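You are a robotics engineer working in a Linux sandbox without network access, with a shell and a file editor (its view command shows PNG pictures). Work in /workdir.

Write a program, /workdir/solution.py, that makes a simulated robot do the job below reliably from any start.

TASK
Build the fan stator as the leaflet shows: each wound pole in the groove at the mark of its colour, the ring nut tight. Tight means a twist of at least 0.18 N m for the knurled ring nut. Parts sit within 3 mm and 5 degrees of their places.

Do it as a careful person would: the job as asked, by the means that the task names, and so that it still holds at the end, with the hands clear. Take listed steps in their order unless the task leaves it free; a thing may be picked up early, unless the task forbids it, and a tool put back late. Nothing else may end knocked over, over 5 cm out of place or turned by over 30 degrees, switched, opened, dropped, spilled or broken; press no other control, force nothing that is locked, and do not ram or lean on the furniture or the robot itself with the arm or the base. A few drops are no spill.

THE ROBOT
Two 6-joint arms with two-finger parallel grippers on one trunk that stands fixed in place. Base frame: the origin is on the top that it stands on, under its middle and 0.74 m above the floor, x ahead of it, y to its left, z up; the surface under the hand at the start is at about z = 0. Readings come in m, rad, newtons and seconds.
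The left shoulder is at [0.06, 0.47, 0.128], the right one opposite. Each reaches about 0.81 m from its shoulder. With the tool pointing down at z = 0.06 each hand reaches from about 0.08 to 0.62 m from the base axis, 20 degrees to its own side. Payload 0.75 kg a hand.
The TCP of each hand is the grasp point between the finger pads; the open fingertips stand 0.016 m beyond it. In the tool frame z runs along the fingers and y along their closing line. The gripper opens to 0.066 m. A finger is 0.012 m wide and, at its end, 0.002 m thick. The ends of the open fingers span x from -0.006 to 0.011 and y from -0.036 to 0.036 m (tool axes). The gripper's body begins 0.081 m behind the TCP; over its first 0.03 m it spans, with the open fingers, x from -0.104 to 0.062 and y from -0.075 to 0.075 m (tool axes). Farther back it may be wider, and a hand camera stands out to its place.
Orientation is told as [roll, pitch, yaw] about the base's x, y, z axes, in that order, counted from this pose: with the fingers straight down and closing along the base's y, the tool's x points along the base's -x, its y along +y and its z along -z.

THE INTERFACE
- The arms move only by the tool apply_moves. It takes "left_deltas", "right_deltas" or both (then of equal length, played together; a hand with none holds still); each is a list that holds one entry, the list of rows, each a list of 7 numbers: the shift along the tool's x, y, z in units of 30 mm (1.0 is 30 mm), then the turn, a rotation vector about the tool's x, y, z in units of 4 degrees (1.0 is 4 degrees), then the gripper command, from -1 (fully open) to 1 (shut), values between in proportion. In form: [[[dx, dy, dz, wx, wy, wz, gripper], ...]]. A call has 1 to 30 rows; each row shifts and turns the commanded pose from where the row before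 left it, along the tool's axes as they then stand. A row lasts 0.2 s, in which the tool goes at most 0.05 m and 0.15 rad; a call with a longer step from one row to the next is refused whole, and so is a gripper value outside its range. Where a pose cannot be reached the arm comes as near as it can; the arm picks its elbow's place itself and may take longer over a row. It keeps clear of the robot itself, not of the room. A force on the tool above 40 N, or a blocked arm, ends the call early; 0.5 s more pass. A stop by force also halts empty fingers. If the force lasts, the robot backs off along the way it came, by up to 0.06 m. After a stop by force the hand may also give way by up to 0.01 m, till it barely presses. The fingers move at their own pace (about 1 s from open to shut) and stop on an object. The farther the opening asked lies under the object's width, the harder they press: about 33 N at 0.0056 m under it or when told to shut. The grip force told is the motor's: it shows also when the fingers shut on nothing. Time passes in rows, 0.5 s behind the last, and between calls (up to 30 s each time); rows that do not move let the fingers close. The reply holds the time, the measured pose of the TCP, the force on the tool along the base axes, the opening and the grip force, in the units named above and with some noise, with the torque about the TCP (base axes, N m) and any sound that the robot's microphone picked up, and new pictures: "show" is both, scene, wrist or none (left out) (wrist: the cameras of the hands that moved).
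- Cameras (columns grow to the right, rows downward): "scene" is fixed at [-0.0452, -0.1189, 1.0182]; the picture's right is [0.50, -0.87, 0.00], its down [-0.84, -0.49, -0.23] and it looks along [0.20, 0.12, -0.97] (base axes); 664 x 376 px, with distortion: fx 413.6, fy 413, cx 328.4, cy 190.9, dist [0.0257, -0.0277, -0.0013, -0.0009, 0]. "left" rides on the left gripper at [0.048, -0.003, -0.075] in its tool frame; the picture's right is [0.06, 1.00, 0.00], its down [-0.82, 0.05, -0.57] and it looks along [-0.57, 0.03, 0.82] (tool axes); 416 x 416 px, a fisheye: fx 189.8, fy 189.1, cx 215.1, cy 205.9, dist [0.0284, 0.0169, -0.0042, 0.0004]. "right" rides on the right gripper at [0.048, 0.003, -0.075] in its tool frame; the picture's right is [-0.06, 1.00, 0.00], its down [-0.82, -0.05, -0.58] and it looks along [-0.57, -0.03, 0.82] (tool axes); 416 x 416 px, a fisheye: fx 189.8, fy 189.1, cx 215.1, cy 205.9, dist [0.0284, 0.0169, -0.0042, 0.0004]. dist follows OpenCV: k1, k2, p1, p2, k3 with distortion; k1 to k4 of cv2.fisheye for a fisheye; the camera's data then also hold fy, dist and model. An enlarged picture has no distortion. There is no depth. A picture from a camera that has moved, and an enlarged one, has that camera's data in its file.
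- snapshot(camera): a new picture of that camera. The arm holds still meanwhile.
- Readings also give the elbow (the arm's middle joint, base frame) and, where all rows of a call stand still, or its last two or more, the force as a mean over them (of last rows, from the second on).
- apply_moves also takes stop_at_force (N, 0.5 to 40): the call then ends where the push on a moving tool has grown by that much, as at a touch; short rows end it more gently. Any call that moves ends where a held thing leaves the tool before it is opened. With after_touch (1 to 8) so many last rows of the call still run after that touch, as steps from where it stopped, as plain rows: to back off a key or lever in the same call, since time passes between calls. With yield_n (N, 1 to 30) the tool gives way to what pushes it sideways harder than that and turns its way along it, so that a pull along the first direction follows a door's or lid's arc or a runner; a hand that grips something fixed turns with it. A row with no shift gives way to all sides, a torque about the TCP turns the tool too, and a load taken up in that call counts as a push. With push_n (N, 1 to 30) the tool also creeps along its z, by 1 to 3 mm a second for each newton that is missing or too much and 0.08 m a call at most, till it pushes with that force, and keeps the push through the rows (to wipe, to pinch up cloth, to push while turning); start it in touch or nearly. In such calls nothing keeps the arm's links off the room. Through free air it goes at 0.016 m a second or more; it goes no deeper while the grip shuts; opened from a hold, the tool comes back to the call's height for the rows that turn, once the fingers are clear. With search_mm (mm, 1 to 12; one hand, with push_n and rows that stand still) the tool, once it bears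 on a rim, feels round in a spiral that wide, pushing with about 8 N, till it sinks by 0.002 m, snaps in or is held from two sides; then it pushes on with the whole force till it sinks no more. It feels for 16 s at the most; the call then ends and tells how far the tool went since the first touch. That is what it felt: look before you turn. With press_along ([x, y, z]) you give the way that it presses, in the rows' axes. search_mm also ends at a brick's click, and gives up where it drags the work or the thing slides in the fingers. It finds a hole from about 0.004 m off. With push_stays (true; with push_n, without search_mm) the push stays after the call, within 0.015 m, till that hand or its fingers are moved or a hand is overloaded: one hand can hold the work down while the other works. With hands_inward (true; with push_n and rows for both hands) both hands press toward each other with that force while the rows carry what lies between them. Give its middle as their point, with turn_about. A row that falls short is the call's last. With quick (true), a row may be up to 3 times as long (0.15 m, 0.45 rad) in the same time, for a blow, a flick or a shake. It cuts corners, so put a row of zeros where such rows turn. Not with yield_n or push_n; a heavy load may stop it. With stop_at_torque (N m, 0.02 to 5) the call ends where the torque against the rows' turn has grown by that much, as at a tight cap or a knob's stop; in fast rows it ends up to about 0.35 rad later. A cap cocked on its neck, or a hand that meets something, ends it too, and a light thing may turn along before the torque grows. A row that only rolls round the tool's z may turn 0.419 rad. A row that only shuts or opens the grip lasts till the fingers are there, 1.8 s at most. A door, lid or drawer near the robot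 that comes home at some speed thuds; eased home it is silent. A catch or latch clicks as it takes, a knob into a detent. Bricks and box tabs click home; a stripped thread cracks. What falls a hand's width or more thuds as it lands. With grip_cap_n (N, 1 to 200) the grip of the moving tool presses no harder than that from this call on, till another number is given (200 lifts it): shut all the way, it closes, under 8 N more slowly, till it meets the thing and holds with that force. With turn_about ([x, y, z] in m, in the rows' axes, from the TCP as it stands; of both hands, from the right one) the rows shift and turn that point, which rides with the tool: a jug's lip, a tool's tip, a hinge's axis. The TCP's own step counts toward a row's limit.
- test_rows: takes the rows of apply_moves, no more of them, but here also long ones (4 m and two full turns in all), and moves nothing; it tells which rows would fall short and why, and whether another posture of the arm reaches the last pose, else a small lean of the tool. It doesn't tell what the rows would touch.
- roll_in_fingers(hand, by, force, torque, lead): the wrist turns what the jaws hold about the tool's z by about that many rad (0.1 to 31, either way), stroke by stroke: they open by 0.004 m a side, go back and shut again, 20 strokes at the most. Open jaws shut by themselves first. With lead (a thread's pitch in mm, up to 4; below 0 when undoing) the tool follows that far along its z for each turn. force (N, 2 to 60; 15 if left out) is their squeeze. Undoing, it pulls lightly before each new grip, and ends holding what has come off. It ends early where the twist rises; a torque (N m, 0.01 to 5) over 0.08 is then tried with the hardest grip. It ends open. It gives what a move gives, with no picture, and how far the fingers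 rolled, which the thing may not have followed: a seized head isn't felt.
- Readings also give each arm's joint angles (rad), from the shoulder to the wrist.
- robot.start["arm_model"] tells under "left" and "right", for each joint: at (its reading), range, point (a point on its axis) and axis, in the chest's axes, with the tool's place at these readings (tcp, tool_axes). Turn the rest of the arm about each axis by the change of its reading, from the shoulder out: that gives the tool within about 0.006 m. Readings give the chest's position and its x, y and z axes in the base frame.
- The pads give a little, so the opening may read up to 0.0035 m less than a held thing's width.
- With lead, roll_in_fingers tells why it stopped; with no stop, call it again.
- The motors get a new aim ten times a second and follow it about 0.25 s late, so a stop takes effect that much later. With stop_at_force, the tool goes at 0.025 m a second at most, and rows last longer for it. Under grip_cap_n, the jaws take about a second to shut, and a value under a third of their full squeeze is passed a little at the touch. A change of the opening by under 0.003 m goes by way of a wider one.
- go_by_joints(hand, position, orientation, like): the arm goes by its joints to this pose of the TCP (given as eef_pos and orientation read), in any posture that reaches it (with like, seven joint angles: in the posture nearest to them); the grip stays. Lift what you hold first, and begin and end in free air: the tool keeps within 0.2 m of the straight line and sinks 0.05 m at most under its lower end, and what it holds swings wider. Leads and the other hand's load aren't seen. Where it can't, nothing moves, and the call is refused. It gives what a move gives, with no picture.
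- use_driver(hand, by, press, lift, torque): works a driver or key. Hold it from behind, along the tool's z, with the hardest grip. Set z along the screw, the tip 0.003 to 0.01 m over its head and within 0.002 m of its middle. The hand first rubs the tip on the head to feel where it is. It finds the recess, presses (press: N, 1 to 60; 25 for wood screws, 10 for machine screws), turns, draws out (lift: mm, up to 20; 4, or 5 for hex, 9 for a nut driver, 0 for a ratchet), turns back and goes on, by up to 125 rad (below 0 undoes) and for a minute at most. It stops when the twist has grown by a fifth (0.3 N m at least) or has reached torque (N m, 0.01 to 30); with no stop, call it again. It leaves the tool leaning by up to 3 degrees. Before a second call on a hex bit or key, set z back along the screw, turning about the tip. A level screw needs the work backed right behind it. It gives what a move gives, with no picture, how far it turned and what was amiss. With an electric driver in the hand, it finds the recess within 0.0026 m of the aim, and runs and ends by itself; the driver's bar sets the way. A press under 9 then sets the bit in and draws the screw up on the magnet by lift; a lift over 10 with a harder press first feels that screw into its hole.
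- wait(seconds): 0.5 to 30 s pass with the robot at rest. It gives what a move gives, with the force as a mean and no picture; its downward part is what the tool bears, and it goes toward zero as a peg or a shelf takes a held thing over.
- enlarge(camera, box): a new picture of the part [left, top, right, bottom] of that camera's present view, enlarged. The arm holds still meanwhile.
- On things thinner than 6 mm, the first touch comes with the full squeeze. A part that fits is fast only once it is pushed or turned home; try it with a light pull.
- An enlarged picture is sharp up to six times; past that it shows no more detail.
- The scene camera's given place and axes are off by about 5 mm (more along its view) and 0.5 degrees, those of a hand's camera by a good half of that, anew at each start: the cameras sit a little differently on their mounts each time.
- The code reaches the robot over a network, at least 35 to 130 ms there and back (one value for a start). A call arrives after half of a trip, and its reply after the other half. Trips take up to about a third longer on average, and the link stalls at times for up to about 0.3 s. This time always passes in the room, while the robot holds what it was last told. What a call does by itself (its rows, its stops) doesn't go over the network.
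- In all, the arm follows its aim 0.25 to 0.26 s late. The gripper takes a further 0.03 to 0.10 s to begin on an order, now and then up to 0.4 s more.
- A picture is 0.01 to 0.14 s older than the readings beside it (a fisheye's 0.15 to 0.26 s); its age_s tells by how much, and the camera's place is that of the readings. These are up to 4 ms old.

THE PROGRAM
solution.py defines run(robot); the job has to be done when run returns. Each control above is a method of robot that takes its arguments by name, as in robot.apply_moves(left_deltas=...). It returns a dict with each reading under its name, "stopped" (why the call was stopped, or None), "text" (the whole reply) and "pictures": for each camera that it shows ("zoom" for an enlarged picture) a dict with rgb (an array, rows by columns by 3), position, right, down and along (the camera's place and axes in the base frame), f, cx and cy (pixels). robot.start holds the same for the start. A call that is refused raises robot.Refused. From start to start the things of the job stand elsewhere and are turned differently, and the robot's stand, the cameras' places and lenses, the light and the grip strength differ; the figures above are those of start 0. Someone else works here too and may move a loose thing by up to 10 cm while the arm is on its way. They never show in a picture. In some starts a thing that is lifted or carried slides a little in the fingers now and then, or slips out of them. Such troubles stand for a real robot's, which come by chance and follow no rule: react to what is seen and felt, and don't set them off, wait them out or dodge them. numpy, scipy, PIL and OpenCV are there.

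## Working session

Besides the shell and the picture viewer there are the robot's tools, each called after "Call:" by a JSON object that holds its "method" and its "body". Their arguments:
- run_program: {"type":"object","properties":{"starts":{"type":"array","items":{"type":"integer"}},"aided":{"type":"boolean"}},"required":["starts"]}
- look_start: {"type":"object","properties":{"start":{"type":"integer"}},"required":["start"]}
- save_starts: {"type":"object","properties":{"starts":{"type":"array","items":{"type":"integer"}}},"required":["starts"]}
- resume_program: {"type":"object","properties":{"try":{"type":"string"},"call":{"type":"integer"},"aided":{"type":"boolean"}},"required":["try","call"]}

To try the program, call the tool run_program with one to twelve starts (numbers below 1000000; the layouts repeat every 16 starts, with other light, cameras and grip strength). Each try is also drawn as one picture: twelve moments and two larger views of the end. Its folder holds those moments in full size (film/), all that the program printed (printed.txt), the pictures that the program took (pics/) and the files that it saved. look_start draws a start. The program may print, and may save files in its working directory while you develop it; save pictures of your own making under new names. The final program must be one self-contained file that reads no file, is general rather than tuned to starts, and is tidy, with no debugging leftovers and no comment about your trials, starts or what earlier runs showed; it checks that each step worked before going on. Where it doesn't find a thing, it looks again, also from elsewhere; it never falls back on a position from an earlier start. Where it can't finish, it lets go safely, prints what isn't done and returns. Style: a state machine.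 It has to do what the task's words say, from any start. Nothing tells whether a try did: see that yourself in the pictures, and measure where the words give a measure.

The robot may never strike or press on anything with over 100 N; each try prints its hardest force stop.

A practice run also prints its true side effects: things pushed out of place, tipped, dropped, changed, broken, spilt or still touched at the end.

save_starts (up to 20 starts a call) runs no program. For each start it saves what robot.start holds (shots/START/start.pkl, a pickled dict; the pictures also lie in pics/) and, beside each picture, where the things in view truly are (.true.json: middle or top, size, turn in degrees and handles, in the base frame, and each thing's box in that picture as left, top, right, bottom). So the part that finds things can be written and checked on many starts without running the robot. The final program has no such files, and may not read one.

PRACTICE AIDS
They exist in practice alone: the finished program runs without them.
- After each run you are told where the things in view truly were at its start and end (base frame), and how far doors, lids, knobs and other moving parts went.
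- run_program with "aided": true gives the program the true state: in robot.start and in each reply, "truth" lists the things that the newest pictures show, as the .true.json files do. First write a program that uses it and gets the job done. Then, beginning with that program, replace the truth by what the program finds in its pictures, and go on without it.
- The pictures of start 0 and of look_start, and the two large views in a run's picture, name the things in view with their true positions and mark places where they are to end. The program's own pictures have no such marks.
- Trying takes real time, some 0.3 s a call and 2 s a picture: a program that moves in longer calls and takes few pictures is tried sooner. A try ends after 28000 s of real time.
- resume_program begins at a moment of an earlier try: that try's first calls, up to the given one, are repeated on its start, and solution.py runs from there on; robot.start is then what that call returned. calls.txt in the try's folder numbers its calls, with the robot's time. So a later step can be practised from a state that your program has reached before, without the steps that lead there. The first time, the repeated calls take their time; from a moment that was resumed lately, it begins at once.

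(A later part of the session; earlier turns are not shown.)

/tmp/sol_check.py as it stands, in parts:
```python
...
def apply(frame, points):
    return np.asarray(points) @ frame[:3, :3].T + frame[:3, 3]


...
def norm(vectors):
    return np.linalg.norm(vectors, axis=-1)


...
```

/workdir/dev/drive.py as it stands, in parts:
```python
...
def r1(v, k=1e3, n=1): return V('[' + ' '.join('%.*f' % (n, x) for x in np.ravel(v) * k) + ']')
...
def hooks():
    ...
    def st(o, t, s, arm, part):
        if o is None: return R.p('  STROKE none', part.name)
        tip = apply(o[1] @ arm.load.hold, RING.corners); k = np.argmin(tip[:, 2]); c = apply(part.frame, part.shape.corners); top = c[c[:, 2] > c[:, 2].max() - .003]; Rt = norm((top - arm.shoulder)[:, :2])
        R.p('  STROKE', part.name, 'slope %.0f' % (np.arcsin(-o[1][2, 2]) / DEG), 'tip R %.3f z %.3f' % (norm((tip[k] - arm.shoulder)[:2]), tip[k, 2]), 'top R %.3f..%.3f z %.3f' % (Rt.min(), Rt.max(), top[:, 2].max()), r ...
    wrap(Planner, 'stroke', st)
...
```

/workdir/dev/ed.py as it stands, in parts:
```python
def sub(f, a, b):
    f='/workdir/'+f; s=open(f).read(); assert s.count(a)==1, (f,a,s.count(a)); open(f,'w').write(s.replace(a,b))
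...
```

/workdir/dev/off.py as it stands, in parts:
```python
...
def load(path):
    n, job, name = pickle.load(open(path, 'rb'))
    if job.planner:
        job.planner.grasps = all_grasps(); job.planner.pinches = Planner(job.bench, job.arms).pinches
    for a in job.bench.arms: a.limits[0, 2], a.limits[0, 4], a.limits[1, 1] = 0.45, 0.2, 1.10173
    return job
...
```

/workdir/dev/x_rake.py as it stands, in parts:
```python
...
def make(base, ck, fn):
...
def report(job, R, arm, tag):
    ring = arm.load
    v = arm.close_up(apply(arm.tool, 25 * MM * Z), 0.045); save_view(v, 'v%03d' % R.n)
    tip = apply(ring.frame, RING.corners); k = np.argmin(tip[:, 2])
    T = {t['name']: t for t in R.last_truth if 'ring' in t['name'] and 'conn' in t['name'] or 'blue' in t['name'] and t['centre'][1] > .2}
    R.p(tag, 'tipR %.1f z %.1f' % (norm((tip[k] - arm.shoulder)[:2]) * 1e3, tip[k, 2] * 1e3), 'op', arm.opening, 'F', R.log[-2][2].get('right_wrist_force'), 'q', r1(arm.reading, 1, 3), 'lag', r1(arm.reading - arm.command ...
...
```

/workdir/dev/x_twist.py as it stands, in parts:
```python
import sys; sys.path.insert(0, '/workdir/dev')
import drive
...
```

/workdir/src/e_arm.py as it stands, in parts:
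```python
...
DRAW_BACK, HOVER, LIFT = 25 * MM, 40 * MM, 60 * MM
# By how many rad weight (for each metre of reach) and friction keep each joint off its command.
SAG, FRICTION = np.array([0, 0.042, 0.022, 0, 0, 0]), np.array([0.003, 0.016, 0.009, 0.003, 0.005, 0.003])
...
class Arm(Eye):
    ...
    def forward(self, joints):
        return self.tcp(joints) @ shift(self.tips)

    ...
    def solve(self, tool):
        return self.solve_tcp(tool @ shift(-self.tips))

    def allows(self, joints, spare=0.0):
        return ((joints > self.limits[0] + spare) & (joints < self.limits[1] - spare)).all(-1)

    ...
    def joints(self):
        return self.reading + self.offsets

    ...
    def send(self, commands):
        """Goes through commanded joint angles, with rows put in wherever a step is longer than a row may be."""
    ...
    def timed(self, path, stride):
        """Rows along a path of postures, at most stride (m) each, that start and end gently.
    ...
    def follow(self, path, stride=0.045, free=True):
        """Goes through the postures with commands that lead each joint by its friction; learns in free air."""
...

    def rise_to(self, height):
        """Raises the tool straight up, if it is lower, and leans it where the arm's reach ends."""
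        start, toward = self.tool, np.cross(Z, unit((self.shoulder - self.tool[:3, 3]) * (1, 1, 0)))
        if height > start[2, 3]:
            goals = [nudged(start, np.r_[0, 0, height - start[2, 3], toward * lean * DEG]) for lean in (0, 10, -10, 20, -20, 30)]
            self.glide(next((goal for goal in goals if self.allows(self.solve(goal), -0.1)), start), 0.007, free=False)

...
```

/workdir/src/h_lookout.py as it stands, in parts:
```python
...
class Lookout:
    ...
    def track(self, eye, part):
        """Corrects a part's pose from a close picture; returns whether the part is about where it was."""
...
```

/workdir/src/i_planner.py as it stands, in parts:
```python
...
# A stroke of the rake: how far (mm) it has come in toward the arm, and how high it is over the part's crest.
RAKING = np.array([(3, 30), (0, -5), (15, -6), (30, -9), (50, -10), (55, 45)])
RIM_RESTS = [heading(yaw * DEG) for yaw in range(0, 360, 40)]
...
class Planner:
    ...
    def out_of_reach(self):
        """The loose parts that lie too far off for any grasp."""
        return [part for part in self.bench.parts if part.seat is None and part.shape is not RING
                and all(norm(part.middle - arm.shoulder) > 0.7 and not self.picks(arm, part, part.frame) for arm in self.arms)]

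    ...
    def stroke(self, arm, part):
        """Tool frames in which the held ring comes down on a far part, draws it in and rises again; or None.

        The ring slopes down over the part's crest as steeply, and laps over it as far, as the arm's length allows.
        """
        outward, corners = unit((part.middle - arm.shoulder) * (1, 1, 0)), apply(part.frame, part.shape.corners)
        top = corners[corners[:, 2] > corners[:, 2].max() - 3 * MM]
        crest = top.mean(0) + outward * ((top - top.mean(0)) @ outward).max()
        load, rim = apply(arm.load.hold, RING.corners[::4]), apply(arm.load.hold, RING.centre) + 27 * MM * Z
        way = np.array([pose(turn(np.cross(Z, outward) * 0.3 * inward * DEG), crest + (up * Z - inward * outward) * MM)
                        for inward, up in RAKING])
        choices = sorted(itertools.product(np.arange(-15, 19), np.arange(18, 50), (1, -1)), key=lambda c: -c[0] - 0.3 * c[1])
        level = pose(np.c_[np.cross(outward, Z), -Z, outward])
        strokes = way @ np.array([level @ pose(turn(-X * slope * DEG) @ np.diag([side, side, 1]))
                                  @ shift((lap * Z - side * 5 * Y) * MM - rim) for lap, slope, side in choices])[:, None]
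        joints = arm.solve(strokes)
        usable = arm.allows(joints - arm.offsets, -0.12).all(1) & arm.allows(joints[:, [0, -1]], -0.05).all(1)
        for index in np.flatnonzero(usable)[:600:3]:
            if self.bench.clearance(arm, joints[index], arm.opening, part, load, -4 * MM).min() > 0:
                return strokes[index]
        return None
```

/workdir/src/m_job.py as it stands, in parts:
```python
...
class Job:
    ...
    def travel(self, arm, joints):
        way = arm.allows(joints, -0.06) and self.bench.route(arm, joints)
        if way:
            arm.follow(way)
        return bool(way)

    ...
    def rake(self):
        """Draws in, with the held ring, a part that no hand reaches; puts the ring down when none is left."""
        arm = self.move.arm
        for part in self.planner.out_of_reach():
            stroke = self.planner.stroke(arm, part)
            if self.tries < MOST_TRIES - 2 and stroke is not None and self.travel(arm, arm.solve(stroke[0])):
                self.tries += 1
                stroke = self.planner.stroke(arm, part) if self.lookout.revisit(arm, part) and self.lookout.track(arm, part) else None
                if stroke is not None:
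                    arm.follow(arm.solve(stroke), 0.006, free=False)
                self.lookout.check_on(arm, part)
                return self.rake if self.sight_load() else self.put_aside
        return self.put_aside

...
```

```bash
cd /workdir; cat src/h_lookout.py; cat dev/harness.py
```

```text
# ---------------------------------------------------------------- keeping the map true

class Lookout:
    """Looks through the cameras and enters what they show in the map."""

    def __init__(self, bench):
        self.bench, self.poles = bench, PoleFinder()

    def screens(self, eye, point, parts):
        """Those of the parts, and of the fingers, that may hide the surroundings of the point from the camera."""
        to_camera = inverse(eye.camera)
        return eye.screens() + [(part.shape, to_camera @ part.frame) for part in parts if norm(part.middle - point) < 0.15]

    def sight_hub(self, eye):
        """The bare hub's pose in the frame of a camera that may be some degrees off, or None."""
        view = eye.close_up(self.bench.hub[:3, 3], 0.09)
        frame = view and hub_by_marks(view, inverse(view.frame) @ self.bench.hub)
        if frame is None:
            return None
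        fit = Fit(view, HUB, screens=eye.screens())
        frame = fit.refine(frame)
        return frame if fit.quality > 0.3 and (view.frame @ frame)[2, 2] > np.cos(12 * DEG) else None

    def search_hub(self, eye):
        """Finds the hub anywhere in the middle of the bench; returns whether it did."""
        before = self.bench.hub
        view = eye.close_up(before[:3, 3], 0.24)
        if view is None:
            return False
        self.bench.move_hub(guess_hub(view, before, self.bench.filled()))
        if not self.track_hub(eye, (0.02, 0.1)):
            self.bench.move_hub(before)
            return False
        hub, lens = self.bench.hub, eye.camera[:3, 3]
        foot = lens + (hub[:3, 3] - lens) * lens[2] / (lens[2] - hub[2, 3])
        self.bench.move_hub(pose(swing(hub[:3, 2], Z) @ hub[:3, :3], foot))
        return True

    def track_hub(self, eye, slack=(0.004, 0.02)):
        """Corrects the hub's pose from a close picture; returns whether the hub is about where it was."""
        bench = self.bench
        view = eye.close_up(apply(bench.hub, DISC_TOP * Z), 0.076)
        if view is None:
            return False
        others = [part for part in bench.parts if part.seat is None or part.shape is not POLE]
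        fit = Fit(view, assembly(bench.filled()), screens=self.screens(eye, bench.hub[:3, 3], others))
        frame = fit.refine(fit.slide(inverse(view.frame) @ bench.hub, 7 * MM), (9, 6, 4, 3, 2, 2), slack)
        if fit.quality > 0.26:
            bench.move_hub(view.frame @ frame)
        return fit.quality > 0.26

    def spot_hub(self, eye):
        """Corrects the hub's pose, also where it has been pushed aside; returns whether it showed."""
        return self.track_hub(eye) or self.search_hub(eye) and self.track_hub(eye)

    def part_fit(self, eye, part):
        """A fit for a close picture of the part, and the reaches that narrow it down; None where it's out of sight."""
        view = eye.close_up(part.middle, part.shape.radius + 7 * MM)
        if view is None:
            return None, None
        others = [other for other in self.bench.parts if other is not part]
        screens = self.screens(eye, part.middle, others) + [(HUB_CORE, inverse(view.frame) @ self.bench.hub)]
        scale = view.focus[0] / norm(part.middle - view.frame[:3, 3]) * MM
        return Fit(view, part.shape, part.kind, screens), np.maximum(np.array([2, 1.5, 1.1, 0.8, 0.55, 0.4, 0.35]) * scale, 1.5)

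    def track(self, eye, part):
        """Corrects a part's pose from a close picture; returns whether the part is about where it was."""
        fit, reaches = self.part_fit(eye, part)
        if fit is None:
            return False
        frame = fit.refine(fit.slide(inverse(eye.camera) @ part.frame, 6 * MM), reaches)
        if fit.quality > 0.25:
            part.frame = eye.camera @ frame
        return fit.quality > 0.25

    def height_over(self, eye, part, seat):
        """How far above its seat a part shows in its groove or on the shaft; None where it doesn't show there."""
        before, base = part.frame, self.bench.hub @ seat
        part.frame = base @ shift(8 * MM * Z)
        fit, reaches = self.part_fit(eye, part)
        part.frame = before
        if fit is None:
            return None
        if part.shape is NUT:
            fit.shape = NUT_FACE
        frames = [inverse(eye.camera) @ base @ shift(height * MM * Z) for height in np.arange(-1.5, 20, 1.5)]
        play = raster(5, 0.4 * MM).reshape(-1, 3) @ frames[0][:3, :3].T
        scores = np.array([fit.scan(frame, play, reaches[4]) for frame in frames])
        level, move = np.unravel_index(scores.argmax(), scores.shape)
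        frame = eye.camera @ fit.refine(shift(play[move]) @ frames[level], reaches[3:], (0.001, 0.02))
        if fit.quality < (0.28 if part.shape is NUT else 0.22):
            return None
        part.frame = frame
        return (inverse(base) @ frame)[2, 3]

    def seatings(self, eye, parts):
        """For each of these fitted parts that shows, its height over its seat and its twist in the groove."""
        found = {}
        for part in parts:
            if part.shape is not POLE:
                height = self.height_over(eye, part, part.seat)
                if height is not None:
                    found[part] = height, 0.0
            elif self.track(eye, part):
                frame = inverse(self.bench.hub @ part.seat) @ part.frame
                found[part] = apply(frame, POLE.centre)[2] - POLE.centre[2], turn_vector(frame[:3, :3])[2]
        return found

    def track_load(self, arm, doubt, guided=None):
        """Measures how the part sits in the fingers; returns whether it showed there.

        It counts as unmoved but for the doubt, or as guided to that pose, unless it fits clearly better otherwise.
        """
        part = arm.load
        fit, reaches = self.part_fit(arm, part)
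        tool, pads = inverse(arm.camera) @ arm.tool, apply(inverse(part.hold), -3 * MM * Z)
        kept = fit.refine(tool @ part.hold, reaches[1:], (doubt, doubt / 0.05), pads)
        found = [(1.1 * fit.evidence, fit.quality, kept)]
        if guided is not None:
            frame = fit.refine(fit.slide(inverse(arm.camera) @ guided, 2 * MM), reaches[2:], (0.002, 0.02))
            found.append((1.25 * fit.evidence, fit.quality, frame))
        slides = np.array([(x, 0, z) for x in np.arange(-6, 6.1, 0.5) for z in np.arange(-3, 9, 1.5)]) * MM @ tool[:3, :3].T
        for angles in (np.arange(-9, 10, 3), np.r_[-48:-11:4, 12:49:4]):
            pivoted = [nudged(kept, np.r_[0, 0, 0, tool[:3, 1] * angle * DEG], pads) for angle in angles]
            scores = np.array([fit.scan(frame, slides, reaches[4]) for frame in pivoted])
            ranking = np.argsort(-scores.max(1))[:2]
            for index in ranking:
                frame = fit.refine(shift(slides[scores[index].argmax()]) @ pivoted[index], reaches[2:], (0.003, 0.1), pads)
                found.append((fit.evidence, fit.quality, frame))
            if max(quality for _, quality, _ in found) > 0.27 and abs(angles[ranking[0]]) < 9:
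                break
        _, quality, frame = max(found, key=lambda entry: entry[0])
        if quality > 0.18:
            part.hold = inverse(tool) @ frame
            part.frame = arm.tool @ part.hold
        return quality > 0.18

    def examine(self, eye, kind, point, known=None):
        """The pose of a part of this kind that lies near the point, or None."""
        view = eye.close_up(point, SHAPES[kind].radius + 12 * MM)
        if view is None:
            return None
        if kind in MARKS:
            frame, score = self.poles.find(view, kind, point, known)
            convincing = score > 0.8
        else:
            screens = eye.screens() + [(HUB_CORE, inverse(view.frame) @ self.bench.hub)]
            frame, score = find_round(view, SHAPES[kind], point, known, screens)
            convincing = score > (0.32 if kind == COPPER or known is not None or abs(frame[2, 2]) > 0.7 else 0.42)
        if not convincing:
            return None
        corners = apply(frame, SHAPES[kind].corners)
        ground = DISC_TOP * (norm((corners - self.bench.hub[:3, 3])[:, :2]) < MARK_RADIUS)
        return frame if -0.015 < (corners[:, 2] - ground).min() < 0.07 else None

    def taken(self, part, frame):
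        """Whether another part is where this pose would put the part."""
        return any(norm(apply(frame, part.shape.centre) - other.middle) < (20 if POLE in (part.shape, other.shape) else 8) * MM
                   for other in self.bench.parts if other is not part)

    def revisit(self, eye, part):
        """Examines a loose part anew; returns whether it is still there."""
        frame = self.examine(eye, part.kind, part.middle, part.frame)
        if frame is None or self.taken(part, frame):
            return self.track(eye, part)
        part.frame, part.seen_from = frame, norm(part.middle - eye.camera[:3, 3])
        return True

    def check_on(self, eye, part):
        """Brings the map up to date for a loose part and its surroundings."""
        near = [other for other in self.bench.parts if other is not part and other.loose and norm(other.middle - part.middle) < 0.075]
        if not self.revisit(eye, part):
            self.bench.parts.remove(part)
        for other in near:
            self.revisit(eye, other)
        self.look(eye, 0.3)

    def strays(self, view, kind, reach):
        """Places on the bench or the hub where the picture has this kind's colour and the map has nothing."""
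        bench, lens = self.bench, view.frame[:3, 3]
        masks = [(np.uint8((view.share(kind) > 0.5) & (norm(view.chroma) > 0.095)), 70)]
        if kind == COPPER and kind in self.missing():
            masks.append((np.uint8(view.share(BLACK) > 0.5), 400))
        known = [apply(part.frame, part.shape.centre + (part.shape.corners - part.shape.centre) * 1.2) for part in bench.parts
                 if part.seat is None or part.kind == kind or kind == COPPER or part.kind == YELLOW and kind == BRASS]
        known += [apply(bench.hub, mark + raster(3, 12 * MM).reshape(-1, 3)) for mark in MARK_PLACES]
        places = []
        for mask, least in masks:
            for corners in known:
                if apply(inverse(view.frame), corners)[:, 2].min() > 0:
                    cv2.fillConvexPoly(mask, cv2.convexHull(view.project(corners).round().astype(np.int32)), 0)
            _, _, stats, middles = cv2.connectedComponentsWithStats(cv2.morphologyEx(mask, cv2.MORPH_CLOSE, np.ones((3, 3))))
            for area, pixel in sorted(zip(stats[1:, cv2.CC_STAT_AREA], middles[1:]), key=lambda blob: -blob[0])[:60]:
                ray = view.ray(pixel)
                for ground, radius in ((4 * MM, np.inf), (HUB_TOP, 0.06), (HUB_TOP + 17 * MM, 0.035)):
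                    distance = (SHAPES[kind].centre[2] + ground - lens[2]) / min(ray[2], -1e-3)
                    point = lens + distance * ray
                    to_leaflet = inverse(bench.leaflet)
                    printed = LEAFLET.cast(apply(to_leaflet, lens), (to_leaflet[:3, :3] @ ray)[None])[0][0] < distance + 0.04
                    if (0 < distance < reach and least < area * (distance / view.focus[0] / MM) ** 2 < 4000 and not printed
                            and (np.abs(point - bench.middle)[:2] < (0.36, 0.62)).all()
                            and norm((point - bench.hub[:3, 3])[:2]) < radius):
                        places.append(point)
        return places

    def look(self, eye, reach=0.45):
        """Takes a wide picture and examines whatever the map doesn't explain or knows only from afar."""
        view, parts = eye.snapshot(), self.bench.parts
        if isinstance(eye, Arm):
            self.bench.paint(view)
        for part in parts:
            if part.loose and norm(part.middle - view.frame[:3, 3]) < part.seen_from - 0.12:
                self.revisit(eye, part)
        for kind in SHAPES:
            tried = []
            for point in self.strays(view, kind, reach):
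                explained = [part.middle for part in parts if part.seat is None or kind not in self.missing()]
                if any(norm(point - other) < 28 * MM for other in tried + explained):
                    continue
                tried.append(point)
                frame = self.examine(eye, kind, point)
                if frame is not None:
                    self.enter(view, Part(kind, frame, norm(point - view.frame[:3, 3])))
        return view

    def enter(self, view, new):
        """Adds a part; where that makes one too many, the one that has left its place goes."""
        parts = self.bench.parts
        if self.taken(new, new.frame):
            return
        alike = [part for part in parts if part.kind == new.kind]
        if len(alike) == LEAFLET_STEPS.count(new.kind):
            share = view.share(new.kind)

            def presence(part):
                pixels = view.project(part.middle + raster(12, 3 * MM))
                return sample(share, pixels).mean() + 0.1 * (1 - view.inside(pixels).mean()) + 0.3 * norm(part.middle - new.middle)

            parts.remove(min(alike, key=lambda part: presence(part) + (part.hold is not None)))
        parts.append(new)

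    def missing(self):
        kinds = [part.kind for part in self.bench.parts]
        return [kind for kind in SHAPES if kinds.count(kind) < LEAFLET_STEPS.count(kind)]
"""dev only: logs calls, pickles checkpoints"""
import pickle, time, cv2, numpy as np
class Logged:
    def __init__(s, robot, base=0):
        s.r = robot; s.start = robot.start; s.Refused = robot.Refused; s.log = []; s.f = open('log.txt', 'w'); s.base = base; s.t = robot.start.get('t', 0); s.truth = {}; s.t0 = time.time(); s.note(robot.start)
    def note(s, r):
        if r.get('truth'): s.last_truth = r['truth']
        for t in r.get('truth') or []: s.truth[(t['name'], tuple(t['centre']))] = t
    def p(s, *a): print('[%d t%.0f]' % (s.n, s.t), *a, file=s.f, flush=True)
    @property
    def n(s): return s.base + len(s.log)
    def __getattr__(s, name):
        if name.startswith('_') or name in ('r', 'last_truth'): raise AttributeError(name)
        def call(**k):
            t = time.time(); r = getattr(s.r, name)(**k); s.t = r.get('t', s.t); s.note(r)
            s.log.append((name, k, r, time.time() - t)); return r
        return call
    def save(s): pickle.dump((s.start, s.log), open('log.pkl', 'wb'))
def save_view(view, name): cv2.imwrite(name + '.png', (255 * (view.rgb.clip(0, 255) / 255) ** 0.8).astype(np.uint8)[:, :, ::-1])
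```

```bash
cd /workdir; grep -n "STROKE\|examine right blue\|track blue\|STATE" runs/051_start30/log.txt | cut -c1-200 | sed -n 20,90p; sed -n 110,187p src/b_shapes.py
```

```text
48:[322 t466]   STROKE blue pole slope 18 tip R 0.846 z 0.043 top R 0.843..0.856 z 0.046 [1.18 1.21 0.52 0.06 0.15 -1.63]
49:[324 t470]   examine right blue pole OK 1.00 [378 316 23] ('up', [0.01 -0.00 1.00], 'low', [0.1]) true-err [4 -4 -0] tilt 0 cpu 1.0
50:[325 t470]   track blue pole True 0.38 [377.8 315.9 22.9] up [0.01 -0.00 1.00] true-err [4 -4 -0] tilt 0
51:[325 t470]   STROKE blue pole slope 18 tip R 0.846 z 0.043 top R 0.842..0.856 z 0.046 [1.18 1.21 0.52 0.06 0.15 -1.63]
52:[329 t487]   examine right blue pole OK 1.21 [373 304 12] ('up', [0.31 0.95 0.00], 'low', [0.6]) true-err [4 -3 0] tilt 90 cpu 1.2
54:[331 t487] STATE rake real 118
55:[331 t487]   STROKE blue pole slope 20 tip R 0.842 z 0.032 top R 0.833..0.853 z 0.034 [1.17 1.21 0.53 0.07 0.18 -1.64]
56:[333 t491]   examine right blue pole OK 1.14 [373 304 12] ('up', [0.30 0.95 0.00], 'low', [0.3]) true-err [4 -3 0] tilt 90 cpu 1.4
57:[334 t491]   track blue pole True 0.39 [372.5 303.5 11.8] up [0.30 0.95 0.00] true-err [3 -3 -0] tilt 90
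58:[334 t491]   STROKE blue pole slope 20 tip R 0.843 z 0.031 top R 0.832..0.852 z 0.033 [1.17 1.22 0.52 0.07 0.18 -1.64]
59:[338 t508]   examine right blue pole OK 1.13 [374 308 12] ('up', [0.31 0.95 0.00], 'low', [0.8]) true-err [3 -4 0] tilt 90 cpu 1.2
61:[340 t508] STATE rake real 140
62:[340 t508]   STROKE none blue pole
63:[340 t508]   STROKE yellow pole slope 46 tip R 0.750 z 0.027 top R 0.721..0.737 z 0.046 [1.53 0.92 0.80 0.01 0.66 -1.58]
66:[343 t512]   STROKE yellow pole slope 46 tip R 0.751 z 0.026 top R 0.722..0.738 z 0.045 [1.53 0.92 0.79 0.01 0.66 -1.58]
69:[348 t520]   examine right blue pole no 0.00 [32 182 21]  true-err [2 0 -2] tilt 0 cpu 0.0
70:[349 t520]   track blue pole False 0.00 [31.8 182.1 21.2] up [0.02 0.02 1.00] true-err [2 0 -2] tilt 0
73:[351 t520] STATE rake real 156
74:[351 t520]   STROKE none blue pole
75:[351 t520] STATE put_aside real 156
77:[352 t520] STATE set_down real 157
82:[363 t535] STATE choose real 171
84:[363 t535] STATE approach real 171
87:[366 t543]   examine right blue pole no 0.00 [32 182 21]  true-err [2 0 -2] tilt 0 cpu 0.0
88:[367 t543]   track blue pole True 0.38 [32.4 181.3 20.8] up [-0.00 0.01 1.00] true-err [2 -1 -2] tilt 0
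89:[369 t543]   examine right blue pole no 0.00 [32 181 21]  true-err [2 -1 -2] tilt 0 cpu 0.0
90:[370 t543]   track blue pole True 0.41 [32.4 181.3 20.6] up [-0.00 0.01 1.00] true-err [2 -1 -2] tilt 0
91:[370 t543] STATE grasp real 179
96:[377 t555] STATE set_down real 185
101:[388 t571] STATE choose real 197
103:[388 t571] STATE approach real 197
107:[392 t582] STATE grasp real 204
112:[398 t591] STATE carry real 209
117:[401 t597] STATE align real 214
122:[404 t600] STATE lower real 217
143:[422 t625] STATE align real 243
148:[425 t628] STATE lower real 246
169:[443 t653] STATE align real 274
178:[451 t662] STATE lower real 283
184:[456 t669] STATE release real 290
185:[459 t675] STATE check_seat real 292
193:[469 t683] STATE choose real 303
195:[469 t683] STATE approach real 304
197:[472 t688] STATE grasp real 308
202:[478 t697] STATE carry real 314
206:[481 t699] STATE align real 317
211:[484 t702] STATE lower real 321
232:[501 t724] STATE release real 347
233:[504 t730] STATE check_seat real 349
236:[506 t730] STATE choose real 351
238:[506 t730] STATE approach real 352
240:[508 t737]   examine right blue pole OK 1.17 [85 -279 20] ('up', [-1.00 -0.08 -0.00], 'low', [0.4]) true-err [-1 -2 1] tilt 90 cpu 0.9
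241:[509 t737] STATE grasp real 357
242:[511 t740]   track blue pole True 0.59 [85.2 -278.7 19.4] up [-1.00 -0.08 -0.01] true-err [-1 -2 0] tilt 90
246:[515 t746] STATE set_down real 362
250:[526 t764]   examine right blue pole OK 1.14 [171 -214 31] ('up', [0.00 0.00 1.00], 'low', [7.8]) true-err [1 -3 -0] tilt 0 cpu 0.7
251:[527 t764] STATE choose real 376
253:[527 t764] STATE approach real 376
254:[529 t768]   examine right blue pole OK 1.16 [170 -214 30] ('up', [0.00 0.00 1.00], 'low', [7.6]) true-err [-0 -3 -1] tilt 0 cpu 0.6
255:[530 t768] STATE grasp real 379
256:[532 t771]   track blue pole True 0.54 [170.1 -213.6 30.6] up [0.00 0.00 1.00] true-err [0 -3 -0] tilt 0
260:[537 t778] STATE carry real 386
264:[540 t784] STATE align real 393
273:[548 t795] STATE lower real 403
289:[561 t813] STATE release real 423
290:[564 t819] STATE check_seat real 425
293:[566 t819] STATE choose real 427
295:[566 t819] STATE approach real 428
296:[568 t823]   examine right blue pole OK 0.83 [33 182 22] ('up', [0.01 0.01 1.00], 'low', [-0.8]) true-err [3 -0 -1] tilt 0 cpu 0.7
297:[569 t823] STATE grasp real 431
298:[571 t826]   track blue pole True 0.32 [33.3 181.8 22.7] up [0.01 -0.01 1.00] true-err [3 -0 -0] tilt 0
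    flank = np.array([(20.15, 4.97, 0), (26.0, 3.11, 0), (26.0, 26.0 * corner, 0)])
    tooth = np.vstack([flank, flank[:2] * (1, -1, 1) @ turn(Z * PITCH).T])[:, :2]
    turns = [turn(Z * PITCH * k).T for k in range(GROOVES)]
    core = [(np.array([20.15, 20.15 * corner, 0]) @ t)[:2] for t in turns]
    return ([(prism(circle(69.05, 48), 12, 18), CREAM), (prism(core, 18, 43), STEEL),
             (np.vstack([prism(circle(5.95, 16), 43, 67), prism(circle(5.03, 16), 43, 68)]), STEEL)]
            + [(prism(tooth, 18, 43) @ t, STEEL) for t in turns]
            + [(block(59.7, 68.8, 7, 17.9, 18.1) @ t, MARKS[k % 3]) for k, t in enumerate(turns)])


# A pole's frame is that of the hub turned to its groove and raised to the disc: x runs from dovetail to shoe.
def pole_solids():
    return [(prism(mirrored([(20.5, 4.5), (26.6, 2.5)]), 4.85, 24.9), STEEL),
            (block(26.6, 29.15, 5, 4.85, 24.9), STEEL),
            (block(29.15, 31.55, 8.9, 0, 29.7, 0.5), PLASTIC),
            (winding(31.55, 8, 2, 28, 2.5) + winding(52.2, 12.4, 2, 28, 2.5), COPPER),
            (block(52.2, 54.45, 13.9, 0, 29.7, 0.5), PLASTIC),
            (block(40.7, 54.3, 5.9, 28, 45, 0.7), PLASTIC),
            (prism(mirrored([(54.45, 17), (56.2, 17), (58.0, 9), (58.7, 2)]), 4.85, 24.9), STEEL),
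            *((prism(circle(1.35, 14), 44, 45.5) + (47.4, y, 0), TIN) for y in (-3, 3))]


DOVETAIL, TERMINAL = np.array([(23, 0, 5), (47.4, 0, 45)]) * MM


# The frames of ring and nut lie in the middle of their lower faces.
def ring_solids(*radii):
    bands = zip(radii, itertools.cycle([TRACK, BLACK]))
    return [(prism(circle(27), 0, 10), BLACK)] + [(prism(circle(radius), 5, 10.01 + 0.01 * layer), material)
                                                  for layer, (radius, material) in enumerate(bands)]


def nut_solids(*section):
    return [([radius * heading((k + side) * 18 * DEG) + z * Z for radius, z in section for side in (0, 1)], BRASS)
            for k in range(20)]


@functools.lru_cache(64)
def fingers(opening, spacing=1e4, whole=False):
    """The shape of both fingers, or only of their tapering ends, in a frame between their tips."""
    end = [(-5.1, 0, 0), (5.1, 0.3, 0), (-5.1, 1.5, 0), (5.1, 1.5, 0), (-20.7, 4.5, -46), (20.7, 4.5, -46),
           (-16.1, 15.4, -46), (16.1, 15.4, -46)]
    root = [(x, y, -up) for up, half, outer in ((46, 22, 20), (64, 31, 22), (97, 23, 23))
            for x in (-half, half) for y in (4, outer)]
    return Shape([((np.array(corners) + Y * opening / 2 / MM) * (1, side, 1), BLACK)
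                  for corners in [end, root][:1 + whole] for side in (1, -1)], spacing)


@functools.lru_cache(4)
def assembly(filled):
    """The hub with plain shapes of the poles in these grooves."""
    solids = hub_solids()
    for k in filled:
        pole = [(block(29.15, 31.55, 8.9, 0, 29.7), MARKS[k % 3]), (block(52.2, 54.45, 13.9, 0, 29.7), MARKS[k % 3]),
                (block(40.8, 54.2, 5.8, 28, 44.8), MARKS[k % 3])] + pole_solids()[:2] + pole_solids()[3:7:3]
        solids += [((np.array(corners) + Z * DISC_TOP / MM) @ turn(Z * PITCH * k).T, material) for corners, material in pole]
    return Shape(solids, 2.0 if filled else 1.5)


def turned_over(shape):
    """The motion that takes a round part onto itself with its faces swapped."""
    return pose(turn(X * np.pi), 2 * shape.centre)


def slab(near, far, half_width, bottom, top):
    return Shape([(block(near, far, half_width, bottom, top), NOTHING)], 1e4)


HUB, POLE = assembly(()), Shape(pole_solids(), 0.7)
BOBBIN = Shape([(np.vstack([block(29.15, 31.55, 8.9, 0, 29.7), block(52.2, 54.45, 13.9, 0, 29.7)]), NOTHING)], 1e4)
HUB_CORE = Shape([(prism(circle(26.3, 18), 18, 42.5), STEEL), (prism(circle(5.9, 12), 42, 68), STEEL)], 1e4)
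RING, MERGED_RING = Shape(ring_solids(25.2, 23.0, 21.7, 19.5, 18.2, 16.0), 4.0), Shape(ring_solids(25.2, 16.0), 4.0)
NUT = Shape(nut_solids((6.2, 1), (7.1, 0), (13.55, 0), (13.55, 13), (7.1, 13), (6.2, 12)), 2.0)
NUT_FACE = Shape(nut_solids((7.1, 12.95), (13.5, 12.95), (13.5, 13), (7.1, 13)), 2.0)
# A part goes by its telling colour.
SHAPES = {RED: POLE, YELLOW: POLE, BLUE: POLE, COPPER: RING, BRASS: NUT}
NAMES = {RED: "red pole", YELLOW: "yellow pole", BLUE: "blue pole", COPPER: "connection ring", BRASS: "ring nut"}
LEAFLET_STEPS = [RED] * 3 + [YELLOW] * 3 + [BLUE] * 3 + [COPPER, BRASS]
```

```bash
cd /workdir; cat dev/ed.py; cat > /tmp/e1.py <<'X'
import sys; sys.path.insert(0,'/workdir/dev')
from ed import *
sub('src/i_planner.py', "RAKING = np.array([(3, 30), (0, -5), (15, -6), (30, -9), (50, -10), (55, 45)])", "RAKING = np.array([(0, -5), (15, -4), (35, -6), (50, -8), (55, 45)])")
sub('src/i_planner.py', '''        """Tool frames in which the held ring comes down on a far part, draws it in and rises again; or None.
''', '''        """Postures in which the held ring bears on a far part, draws it in and rises again; or None.
''')
sub('src/i_planner.py', "                return strokes[index]\n", "                return joints[index]\n")
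sub('src/i_planner.py', "arm.allows(joints[:, [0, -1]], -0.05).all(1)", "arm.allows(joints[:, -1], -0.05)")
sub('src/e_arm.py', '''    def rise_to(self, height):''', '''    def sweep(self, path):
        """Lowers the forearm onto a path that leads in from full stretch, and follows it with the friction that a trial above showed."""
        self.follow(path[:3] + FOREARM_RAISED, 0.006, free=False)
        lag = self.reading - self.command
        self.send(self.timed([self.joints, path[0] + FOREARM_RAISED], 0.012) - self.offsets)
        self.send(self.timed(np.vstack([path[0] + FOREARM_RAISED, path]), 0.004) - self.offsets - lag)

    def rise_to(self, height):''')
sub('src/e_arm.py', '''# By how many rad weight''', '''FOREARM_RAISED = np.array([0, 0, -0.06, 0, 0, 0])
# By how many rad weight''')
sub('src/m_job.py', "self.travel(arm, arm.solve(stroke[0])):\n                self.tries += 1", "self.travel(arm, stroke[0] + FOREARM_RAISED):\n                self.tries += 1")
sub('src/m_job.py', "arm.follow(arm.solve(stroke), 0.006, free=False)", "arm.sweep(stroke)")
sub('dev/drive.py', "tip = apply(o[1] @ arm.load.hold, RING.corners)", "q = o[0]; o = arm.forward(o[[0, 0]]); tip = apply(o[1] @ arm.load.hold, RING.corners)")
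sub('dev/drive.py', "r1(arm.solve(o[1]), 1, 2))", "r1(q, 1, 3))")
X
python /tmp/e1.py; sed -n '/def route/,/def paint/p' src/g_bench.py; sed -n '/def clearance/,/def route/p' src/g_bench.py
```

```text
def sub(f, a, b):
    f='/workdir/'+f; s=open(f).read(); assert s.count(a)==1, (f,a,s.count(a)); open(f,'w').write(s.replace(a,b))
def cut(f, a, b, new):
    """replace from the start of a up to (not including) b"""
    f='/workdir/'+f; s=open(f).read(); assert s.count(a)==1, (f,a,s.count(a)); i=s.index(a); j=s.index(b,i+1) if b else len(s); open(f,'w').write(s[:i]+new+s[j:])
    def route(self, arm, goal, margin=0.012):
        """Postures that take the arm and its load clear of everything to the goal, or None."""
        part = arm.load
        load = part and apply(part.hold, part.shape.corners[::4])
        opening = max(arm.opening, arm.opening_asked)

        def spare(joints):
            return self.clearance(arm, joints, opening, part, load, floor=0.045)

        def passable(a, b):
            joints = np.linspace(a, b, int(np.abs(b - a) @ (14, 14, 12, 7, 7, 4)) + 3)
            need = np.minimum(margin, np.minimum(*(end - 2 * MM + 5 * margin * np.abs(joints - q).max(1) for q, end in ends)))
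            return all((spare(joints[k::3]) > need[k::3]).all() for k in (1, 2, 0))

        start = arm.joints
        ends = list(zip((start, goal), spare(np.array([start, goal]))))
        if passable(start, goal):
            return [goal]
        chance = np.random.default_rng(0)
        upward = np.array([0, -0.6, -0.4, 0, 0.5, 0])
        reached = [[start], [goal]]
        for size in np.linspace(0.1, 0.9, 60):
            via = start + (goal - start) * chance.uniform(-0.1, 1.1, 6) + size * (upward + chance.normal(0, 0.5, 6))
            if not arm.allows(via) or spare(via[None])[0] < margin:
                continue
            for side in (0, 1):
                if passable(reached[side][0], via):
                    for far in reached[1 - side][:5]:
                        if passable(via, far):
                            way = [far, via, goal] if side else [via, far, goal]
                            return [q for q in way[:2] if q is not start and q is not goal] + [goal]
                    reached[side].append(via)
        return self.route(arm, goal, 0.003) if margin > 0.003 else None
    def clearance(self, arm, joints, opening, but=None, load=None, floor=0.0, alone=False):
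        """For each posture, the room to spare round the arm and the load's points.

        The floor counts as raised by floor; alone leaves the other arm out, as if it were parked.
        The elbow strays far less from its path than the hand, so its room counts fourfold.
        """
        upper, fore, tcp = arm.links(joints)
        tool = tcp @ shift(arm.tips)
        local, room = hand_points(opening)
        count = len(local)
        if load is not None:
            local, room = np.vstack([local, load]), np.r_[room, np.full(len(load), 3 * MM)]
        hand = local @ tool[:, :3, :3].swapaxes(1, 2) + tool[:, None, :3, 3]
        elbow = arm.shoulder + (upper @ UPPER_ARM)[:, None]
        outer = hand[:, (local[:, 2] < -0.07) & (local[:, 2] > -0.17)]
        own = np.minimum(rod_gap(outer, elbow, elbow + 0.22 * fore[:, None, :, 2], 0.022),
                         rod_gap(outer, arm.shoulder, elbow, 0.045))
        told = arm.forward(joints - arm.offsets)
        guarded = local[:count] @ told[:, :3, :3].swapaxes(1, 2) + (told[:, None, :3, 3] - arm.shoulder * (1, 1, 0))
        own = np.minimum(own.min(1), GUARD.gap(guarded).min(1) - 2 * MM)
        bracket = arm.shoulder + ELBOW_POINTS @ upper.swapaxes(1, 2)
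        forearm = elbow + np.linspace(0.06, 0.26, 5)[:, None] * fore[:, None, :, 2]
        points = np.concatenate([hand, bracket, forearm], 1)
        room = np.r_[room, np.full(len(ELBOW_POINTS), 6 * MM), np.full(5, 0.022)]
        gaps = [self.gap(points, but), self.floor_gap(points - floor * Z)]
        for other in self.arms:
            if other is not arm and not alone:
                axes, _, end = other.links(other.joints)
                chain = other.shoulder, other.shoulder + axes @ UPPER_ARM, *apply(end, [-HAND * Z, -0.05 * Z])
                gaps += [rod_gap(points, a, b, radius) for a, b, radius in zip(chain, chain[1:], (0.07, 0.06, 0.13))]
        worth = np.r_[np.ones(len(local)), np.full(len(ELBOW_POINTS), 4), np.ones(5)]
        return np.minimum(((np.min(gaps, 0) - room) * worth).min(1), own)

    def route(self, arm, goal, margin=0.012):
```

```bash
cd /workdir; cat >> dev/x_rake.py <<'X'
def swept(job, R):
    arm = job.move.arm; part = next(p for p in job.planner.out_of_reach() if p.kind == BLUE)
    stroke = job.planner.stroke(arm, part); job.travel(arm, stroke[0] + FOREARM_RAISED); job.lookout.track(arm, part)
    path = job.planner.stroke(arm, part); report(job, R, arm, 'hover')
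    arm.follow(path[:3] + FOREARM_RAISED, 0.006, free=False); lag = arm.reading - arm.command; report(job, R, arm, 'trial')
    arm.send(arm.timed([arm.joints, path[0] + FOREARM_RAISED], 0.012) - arm.offsets); report(job, R, arm, 'out')
    rows = arm.timed(np.vstack([path[0] + FOREARM_RAISED, path]), 0.004)
    for k in range(0, len(rows), 2):
        arm.send(rows[k:k + 2] - arm.offsets - lag)
        tip = apply(arm.forward(rows[k:k + 2][-1]) @ arm.load.hold, RING.corners); j = np.argmin(tip[:, 2])
        if tip[j, 2] < 0.06 or k > len(rows) - 3: report(job, R, arm, 'want %.1f %.1f' % (norm((tip[j] - arm.shoulder)[:2]) * 1e3, tip[j, 2] * 1e3))
X
cat > solution.py <<'X'
import sys; sys.path.insert(0, '/workdir/dev')
import x_rake
run = x_rake.make('051_start30', 313, x_rake.swept)
X
```

```text
(no output)
```

Call:
{"method": "resume_program", "body": {"try": "051_start30", "call": 313, "aided": true}}

```text
start 30: the program ran to its end; ended at 452 s after 1 calls; force stops 0; side effects: poles ring is still touched; poles ring does not stay where it was left; picture: runs/053_start30/film.png
truly, at the start (base frame, m): red wound pole middle [0.242, 0.151, 0.031], turned -75.0 degrees; yellow wound pole middle [0.081, 0.319, 0.023], turned -37.0 degrees; blue wound pole middle [0.086, -0.277, 0.019], turned 87.0 degrees; red wound pole middle [0.158, 0.107, 0.031], turned -140.0 degrees; yellow wound pole middle [0.196, -0.3, 0.031], turned 98.0 degrees; blue wound pole middle [0.373, 0.318, 0.023], turned -12.0 degrees; red wound pole middle [0.064, -0.167, 0.023], turned 31.0 degrees; yellow wound pole middle [0.262, 0.067, 0.031], turned 75.0 degrees; blue wound pole middle [0.03, 0.182, 0.023], turned -118.0 degrees; connection ring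 middle [0.245, -0.229, 0.013], turned -74.0 degrees; knurled ring nut middle [0.257, -0.303, 0.015], turned 82.0 degrees; varnish tin middle [0.59, 0.47, 0.06], turned -78.0 degrees; flux tin middle [0.54, -0.64, 0.018], turned -78.0 degrees; grease tin middle [0.61, -0.56, 0.03], turned -78.0 degrees; ring board middle [0.22, -0.275, 0.004], turned -90.0 degrees; pole board middle [0.239, 0.155, 0.004], turned -99.0 degrees
truly, at the end (base frame, m): yellow wound pole middle [0.08, 0.265, 0.023], turned -35.0 degrees; blue wound pole middle [0.086, -0.277, 0.019], turned 87.0 degrees; red wound pole middle [0.181, -0.06, 0.041], turned -180.0 degrees; blue wound pole middle [0.373, 0.318, 0.023], turned -12.0 degrees; yellow wound pole middle [0.19, -0.085, 0.041], turned -140.0 degrees; blue wound pole middle [0.03, 0.182, 0.023], turned -118.0 degrees; connection ring middle [0.084, 0.265, 0.108], turned -89.0 degrees; knurled ring nut middle [0.257, -0.303, 0.015], turned 82.0 degrees; pole board middle [0.239, 0.155, 0.004], turned -99.0 degrees; stator hub stand middle [0.22, -0.06, 0.034], turned -90.0 degrees; varnish tin middle [0.59, 0.47, 0.06], turned -78.0 degrees
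```

```bash
cd /workdir; cat runs/053_start30/log.txt | cut -c1-260; cat runs/053_start30/printed.txt | tail; ls runs/053_start30; grep -n "^31[0-9]\|^32[0-9]" runs/051_start30/calls.txt | cut -c1-120; tail -3 runs/052_start30/calls.txt | cut -c1-200;  tail -3 runs/053_start30/calls.txt | cut -c1-200
```

```text
[313 t447]   STROKE blue pole slope 18 tip R 0.845 z 0.042 top R 0.840..0.854 z 0.045 [1.178 1.212 0.526 0.055 0.147 -1.627]
[313 t447] logerr Traceback (most recent call last):
  File "/workdir/dev/drive.py", line 14, in g
    try: after(out, time.process_time() - t, *a, **k)
         ~~~~~^^^^^^^^^^^^^^^^^^^^^^^^^^^^^^^^^^^^^^^
  File "/workdir/dev/drive.py", line 44, in tr
    F = LAST['fit']; R.p('  track', NAMES[part.kind], o, '%.2f' % F.quality, r1(part.middle), 'up', r1(part.frame[2, :3], 1, 2), near_truth(part.middle, part.kind)); pic('tr', overlay(F, LAST['frame'], 1))
        ~~~~^^^^^^^
KeyError: 'fit'

[313 t447]   STROKE blue pole slope 18 tip R 0.845 z 0.042 top R 0.840..0.854 z 0.045 [1.178 1.212 0.526 0.055 0.147 -1.627]
[314 t447] Traceback (most recent call last):
  File "/workdir/dev/x_rake.py", line 9, in run
    try: fn(job, R)
         ~~^^^^^^^^
  File "/workdir/dev/x_rake.py", line 46, in swept
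    path = job.planner.stroke(arm, part); report(job, R, arm, 'hover')
                                          ~~~~~~^^^^^^^^^^^^^^^^^^^^^^
  File "/workdir/dev/x_rake.py", line 17, in report
    R.p(tag, 'tipR %.1f z %.1f' % (norm((tip[k] - arm.shoulder)[:2]) * 1e3, tip[k, 2] * 1e3), 'op', arm.opening, 'F', R.log[-2][2].get('right_wrist_force'), 'q', r1(arm.reading, 1, 3), 'lag', r1(arm.reading - arm.command, 1e3, 0), [(n[:4], t['centre'], t['tilt
                                                                                                                      ~~~~~^^^^
IndexError: list index out of range

calls.txt
film
film.png
log.txt
pics
printed.txt
solution.py
v314.png
310:310 445.7 s enlarge
311:311 445.9 s enlarge
312:312 446.0 s enlarge
313:313 446.7 s enlarge
314:314 449.6 s apply_moves
315:315 449.6 s enlarge
316:316 450.6 s enlarge
317:317 457.6 s apply_moves
318:318 464.4 s apply_moves
319:319 466.2 s apply_moves
320:320 466.3 s enlarge
321:321 467.6 s snapshot
322:322 467.8 s enlarge
323:323 470.3 s apply_moves
324:324 470.4 s enlarge
325:325 471.4 s enlarge
326:326 478.9 s apply_moves
327:327 485.5 s apply_moves
328:328 487.1 s apply_moves
329:329 487.2 s enlarge
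338 482.4 s enlarge
339 486.2 s apply_moves
340 486.3 s enlarge
312 446.0 s enlarge
313 446.7 s enlarge
314 451.6 s enlarge
```

```bash
cd /workdir; cat > /tmp/e1.py <<'X'
import sys; sys.path.insert(0,'/workdir/dev')
from ed import *
sub('src/i_planner.py', "RAKING = np.array([(0, -5),", "RAKING = np.array([(3, 30), (0, -5),")
sub('src/i_planner.py', "ring bears on a far part,", "ring comes down on a far part,")
sub('src/i_planner.py', "arm.allows(joints[:, -1], -0.05)", "arm.allows(joints[:, [0, -1]], -0.05).all(1)")
sub('src/m_job.py', "self.travel(arm, stroke[0] + FOREARM_RAISED):", "self.travel(arm, stroke[0]):")
sub('src/m_job.py', "arm.sweep(stroke)", "arm.sweep(stroke[1:])")
sub('dev/drive.py', "q = o[0]; o = arm.forward(o[[0, 0]]);", "q = o[1]; o = arm.forward(o);")
sub('dev/x_rake.py', "job.travel(arm, stroke[0] + FOREARM_RAISED); job.lookout.track(arm, part)\n    path = job.planner.stroke(arm, part);", "job.travel(arm, stroke[0]); job.lookout.track(arm, part)\n    path = job.planner.stroke(arm, part)[1:];")
X
python /tmp/e1.py
```

```text
(no output)
```

Call:
{"method": "resume_program", "body": {"try": "051_start30", "call": 313, "aided": true}}

```text
start 30: the program ran to its end; ended at 515 s after 84 calls; force stops 0; side effects: poles ring is still touched; picture: runs/054_start30/film.png
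truly, at the start (base frame, m): red wound pole middle [0.242, 0.151, 0.031], turned -75.0 degrees; yellow wound pole middle [0.081, 0.319, 0.023], turned -37.0 degrees; blue wound pole middle [0.086, -0.277, 0.019], turned 87.0 degrees; red wound pole middle [0.158, 0.107, 0.031], turned -140.0 degrees; yellow wound pole middle [0.196, -0.3, 0.031], turned 98.0 degrees; blue wound pole middle [0.373, 0.318, 0.023], turned -12.0 degrees; red wound pole middle [0.064, -0.167, 0.023], turned 31.0 degrees; yellow wound pole middle [0.262, 0.067, 0.031], turned 75.0 degrees; blue wound pole middle [0.03, 0.182, 0.023], turned -118.0 degrees; connection ring middle [0.245, -0.229, 0.013], turned -74.0 degrees; knurled ring nut middle [0.257, -0.303, 0.015], turned 82.0 degrees; varnish tin middle [0.59, 0.47, 0.06], turned -78.0 degrees; flux tin middle [0.54, -0.64, 0.018], turned -78.0 degrees; grease tin middle [0.61, -0.56, 0.03], turned -78.0 degrees; ring board middle [0.22, -0.275, 0.004], turned -90.0 degrees; pole board middle [0.239, 0.155, 0.004], turned -99.0 degrees
truly, at the end (base frame, m): red wound pole middle [0.24, -0.094, 0.041], turned -60.0 degrees; yellow wound pole middle [0.08, 0.265, 0.023], turned -35.0 degrees; blue wound pole middle [0.086, -0.277, 0.019], turned 87.0 degrees; red wound pole middle [0.181, -0.06, 0.041], turned -180.0 degrees; yellow wound pole middle [0.257, -0.073, 0.041], turned -19.0 degrees; blue wound pole middle [0.373, 0.318, 0.023], turned -12.0 degrees; red wound pole middle [0.24, -0.026, 0.041], turned 60.0 degrees; yellow wound pole middle [0.19, -0.085, 0.041], turned -140.0 degrees; blue wound pole middle [0.03, 0.182, 0.023], turned -118.0 degrees; connection ring middle [0.354, 0.245, 0.11], turned -109.0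 degrees; pole board middle [0.239, 0.155, 0.004], turned -99.0 degrees; stator leaflet middle [0.485, -0.041, 0.133], turned -87.0 degrees; stator hub stand middle [0.22, -0.06, 0.034], turned -90.0 degrees; varnish tin middle [0.59, 0.47, 0.06], turned -78.0 degrees
```

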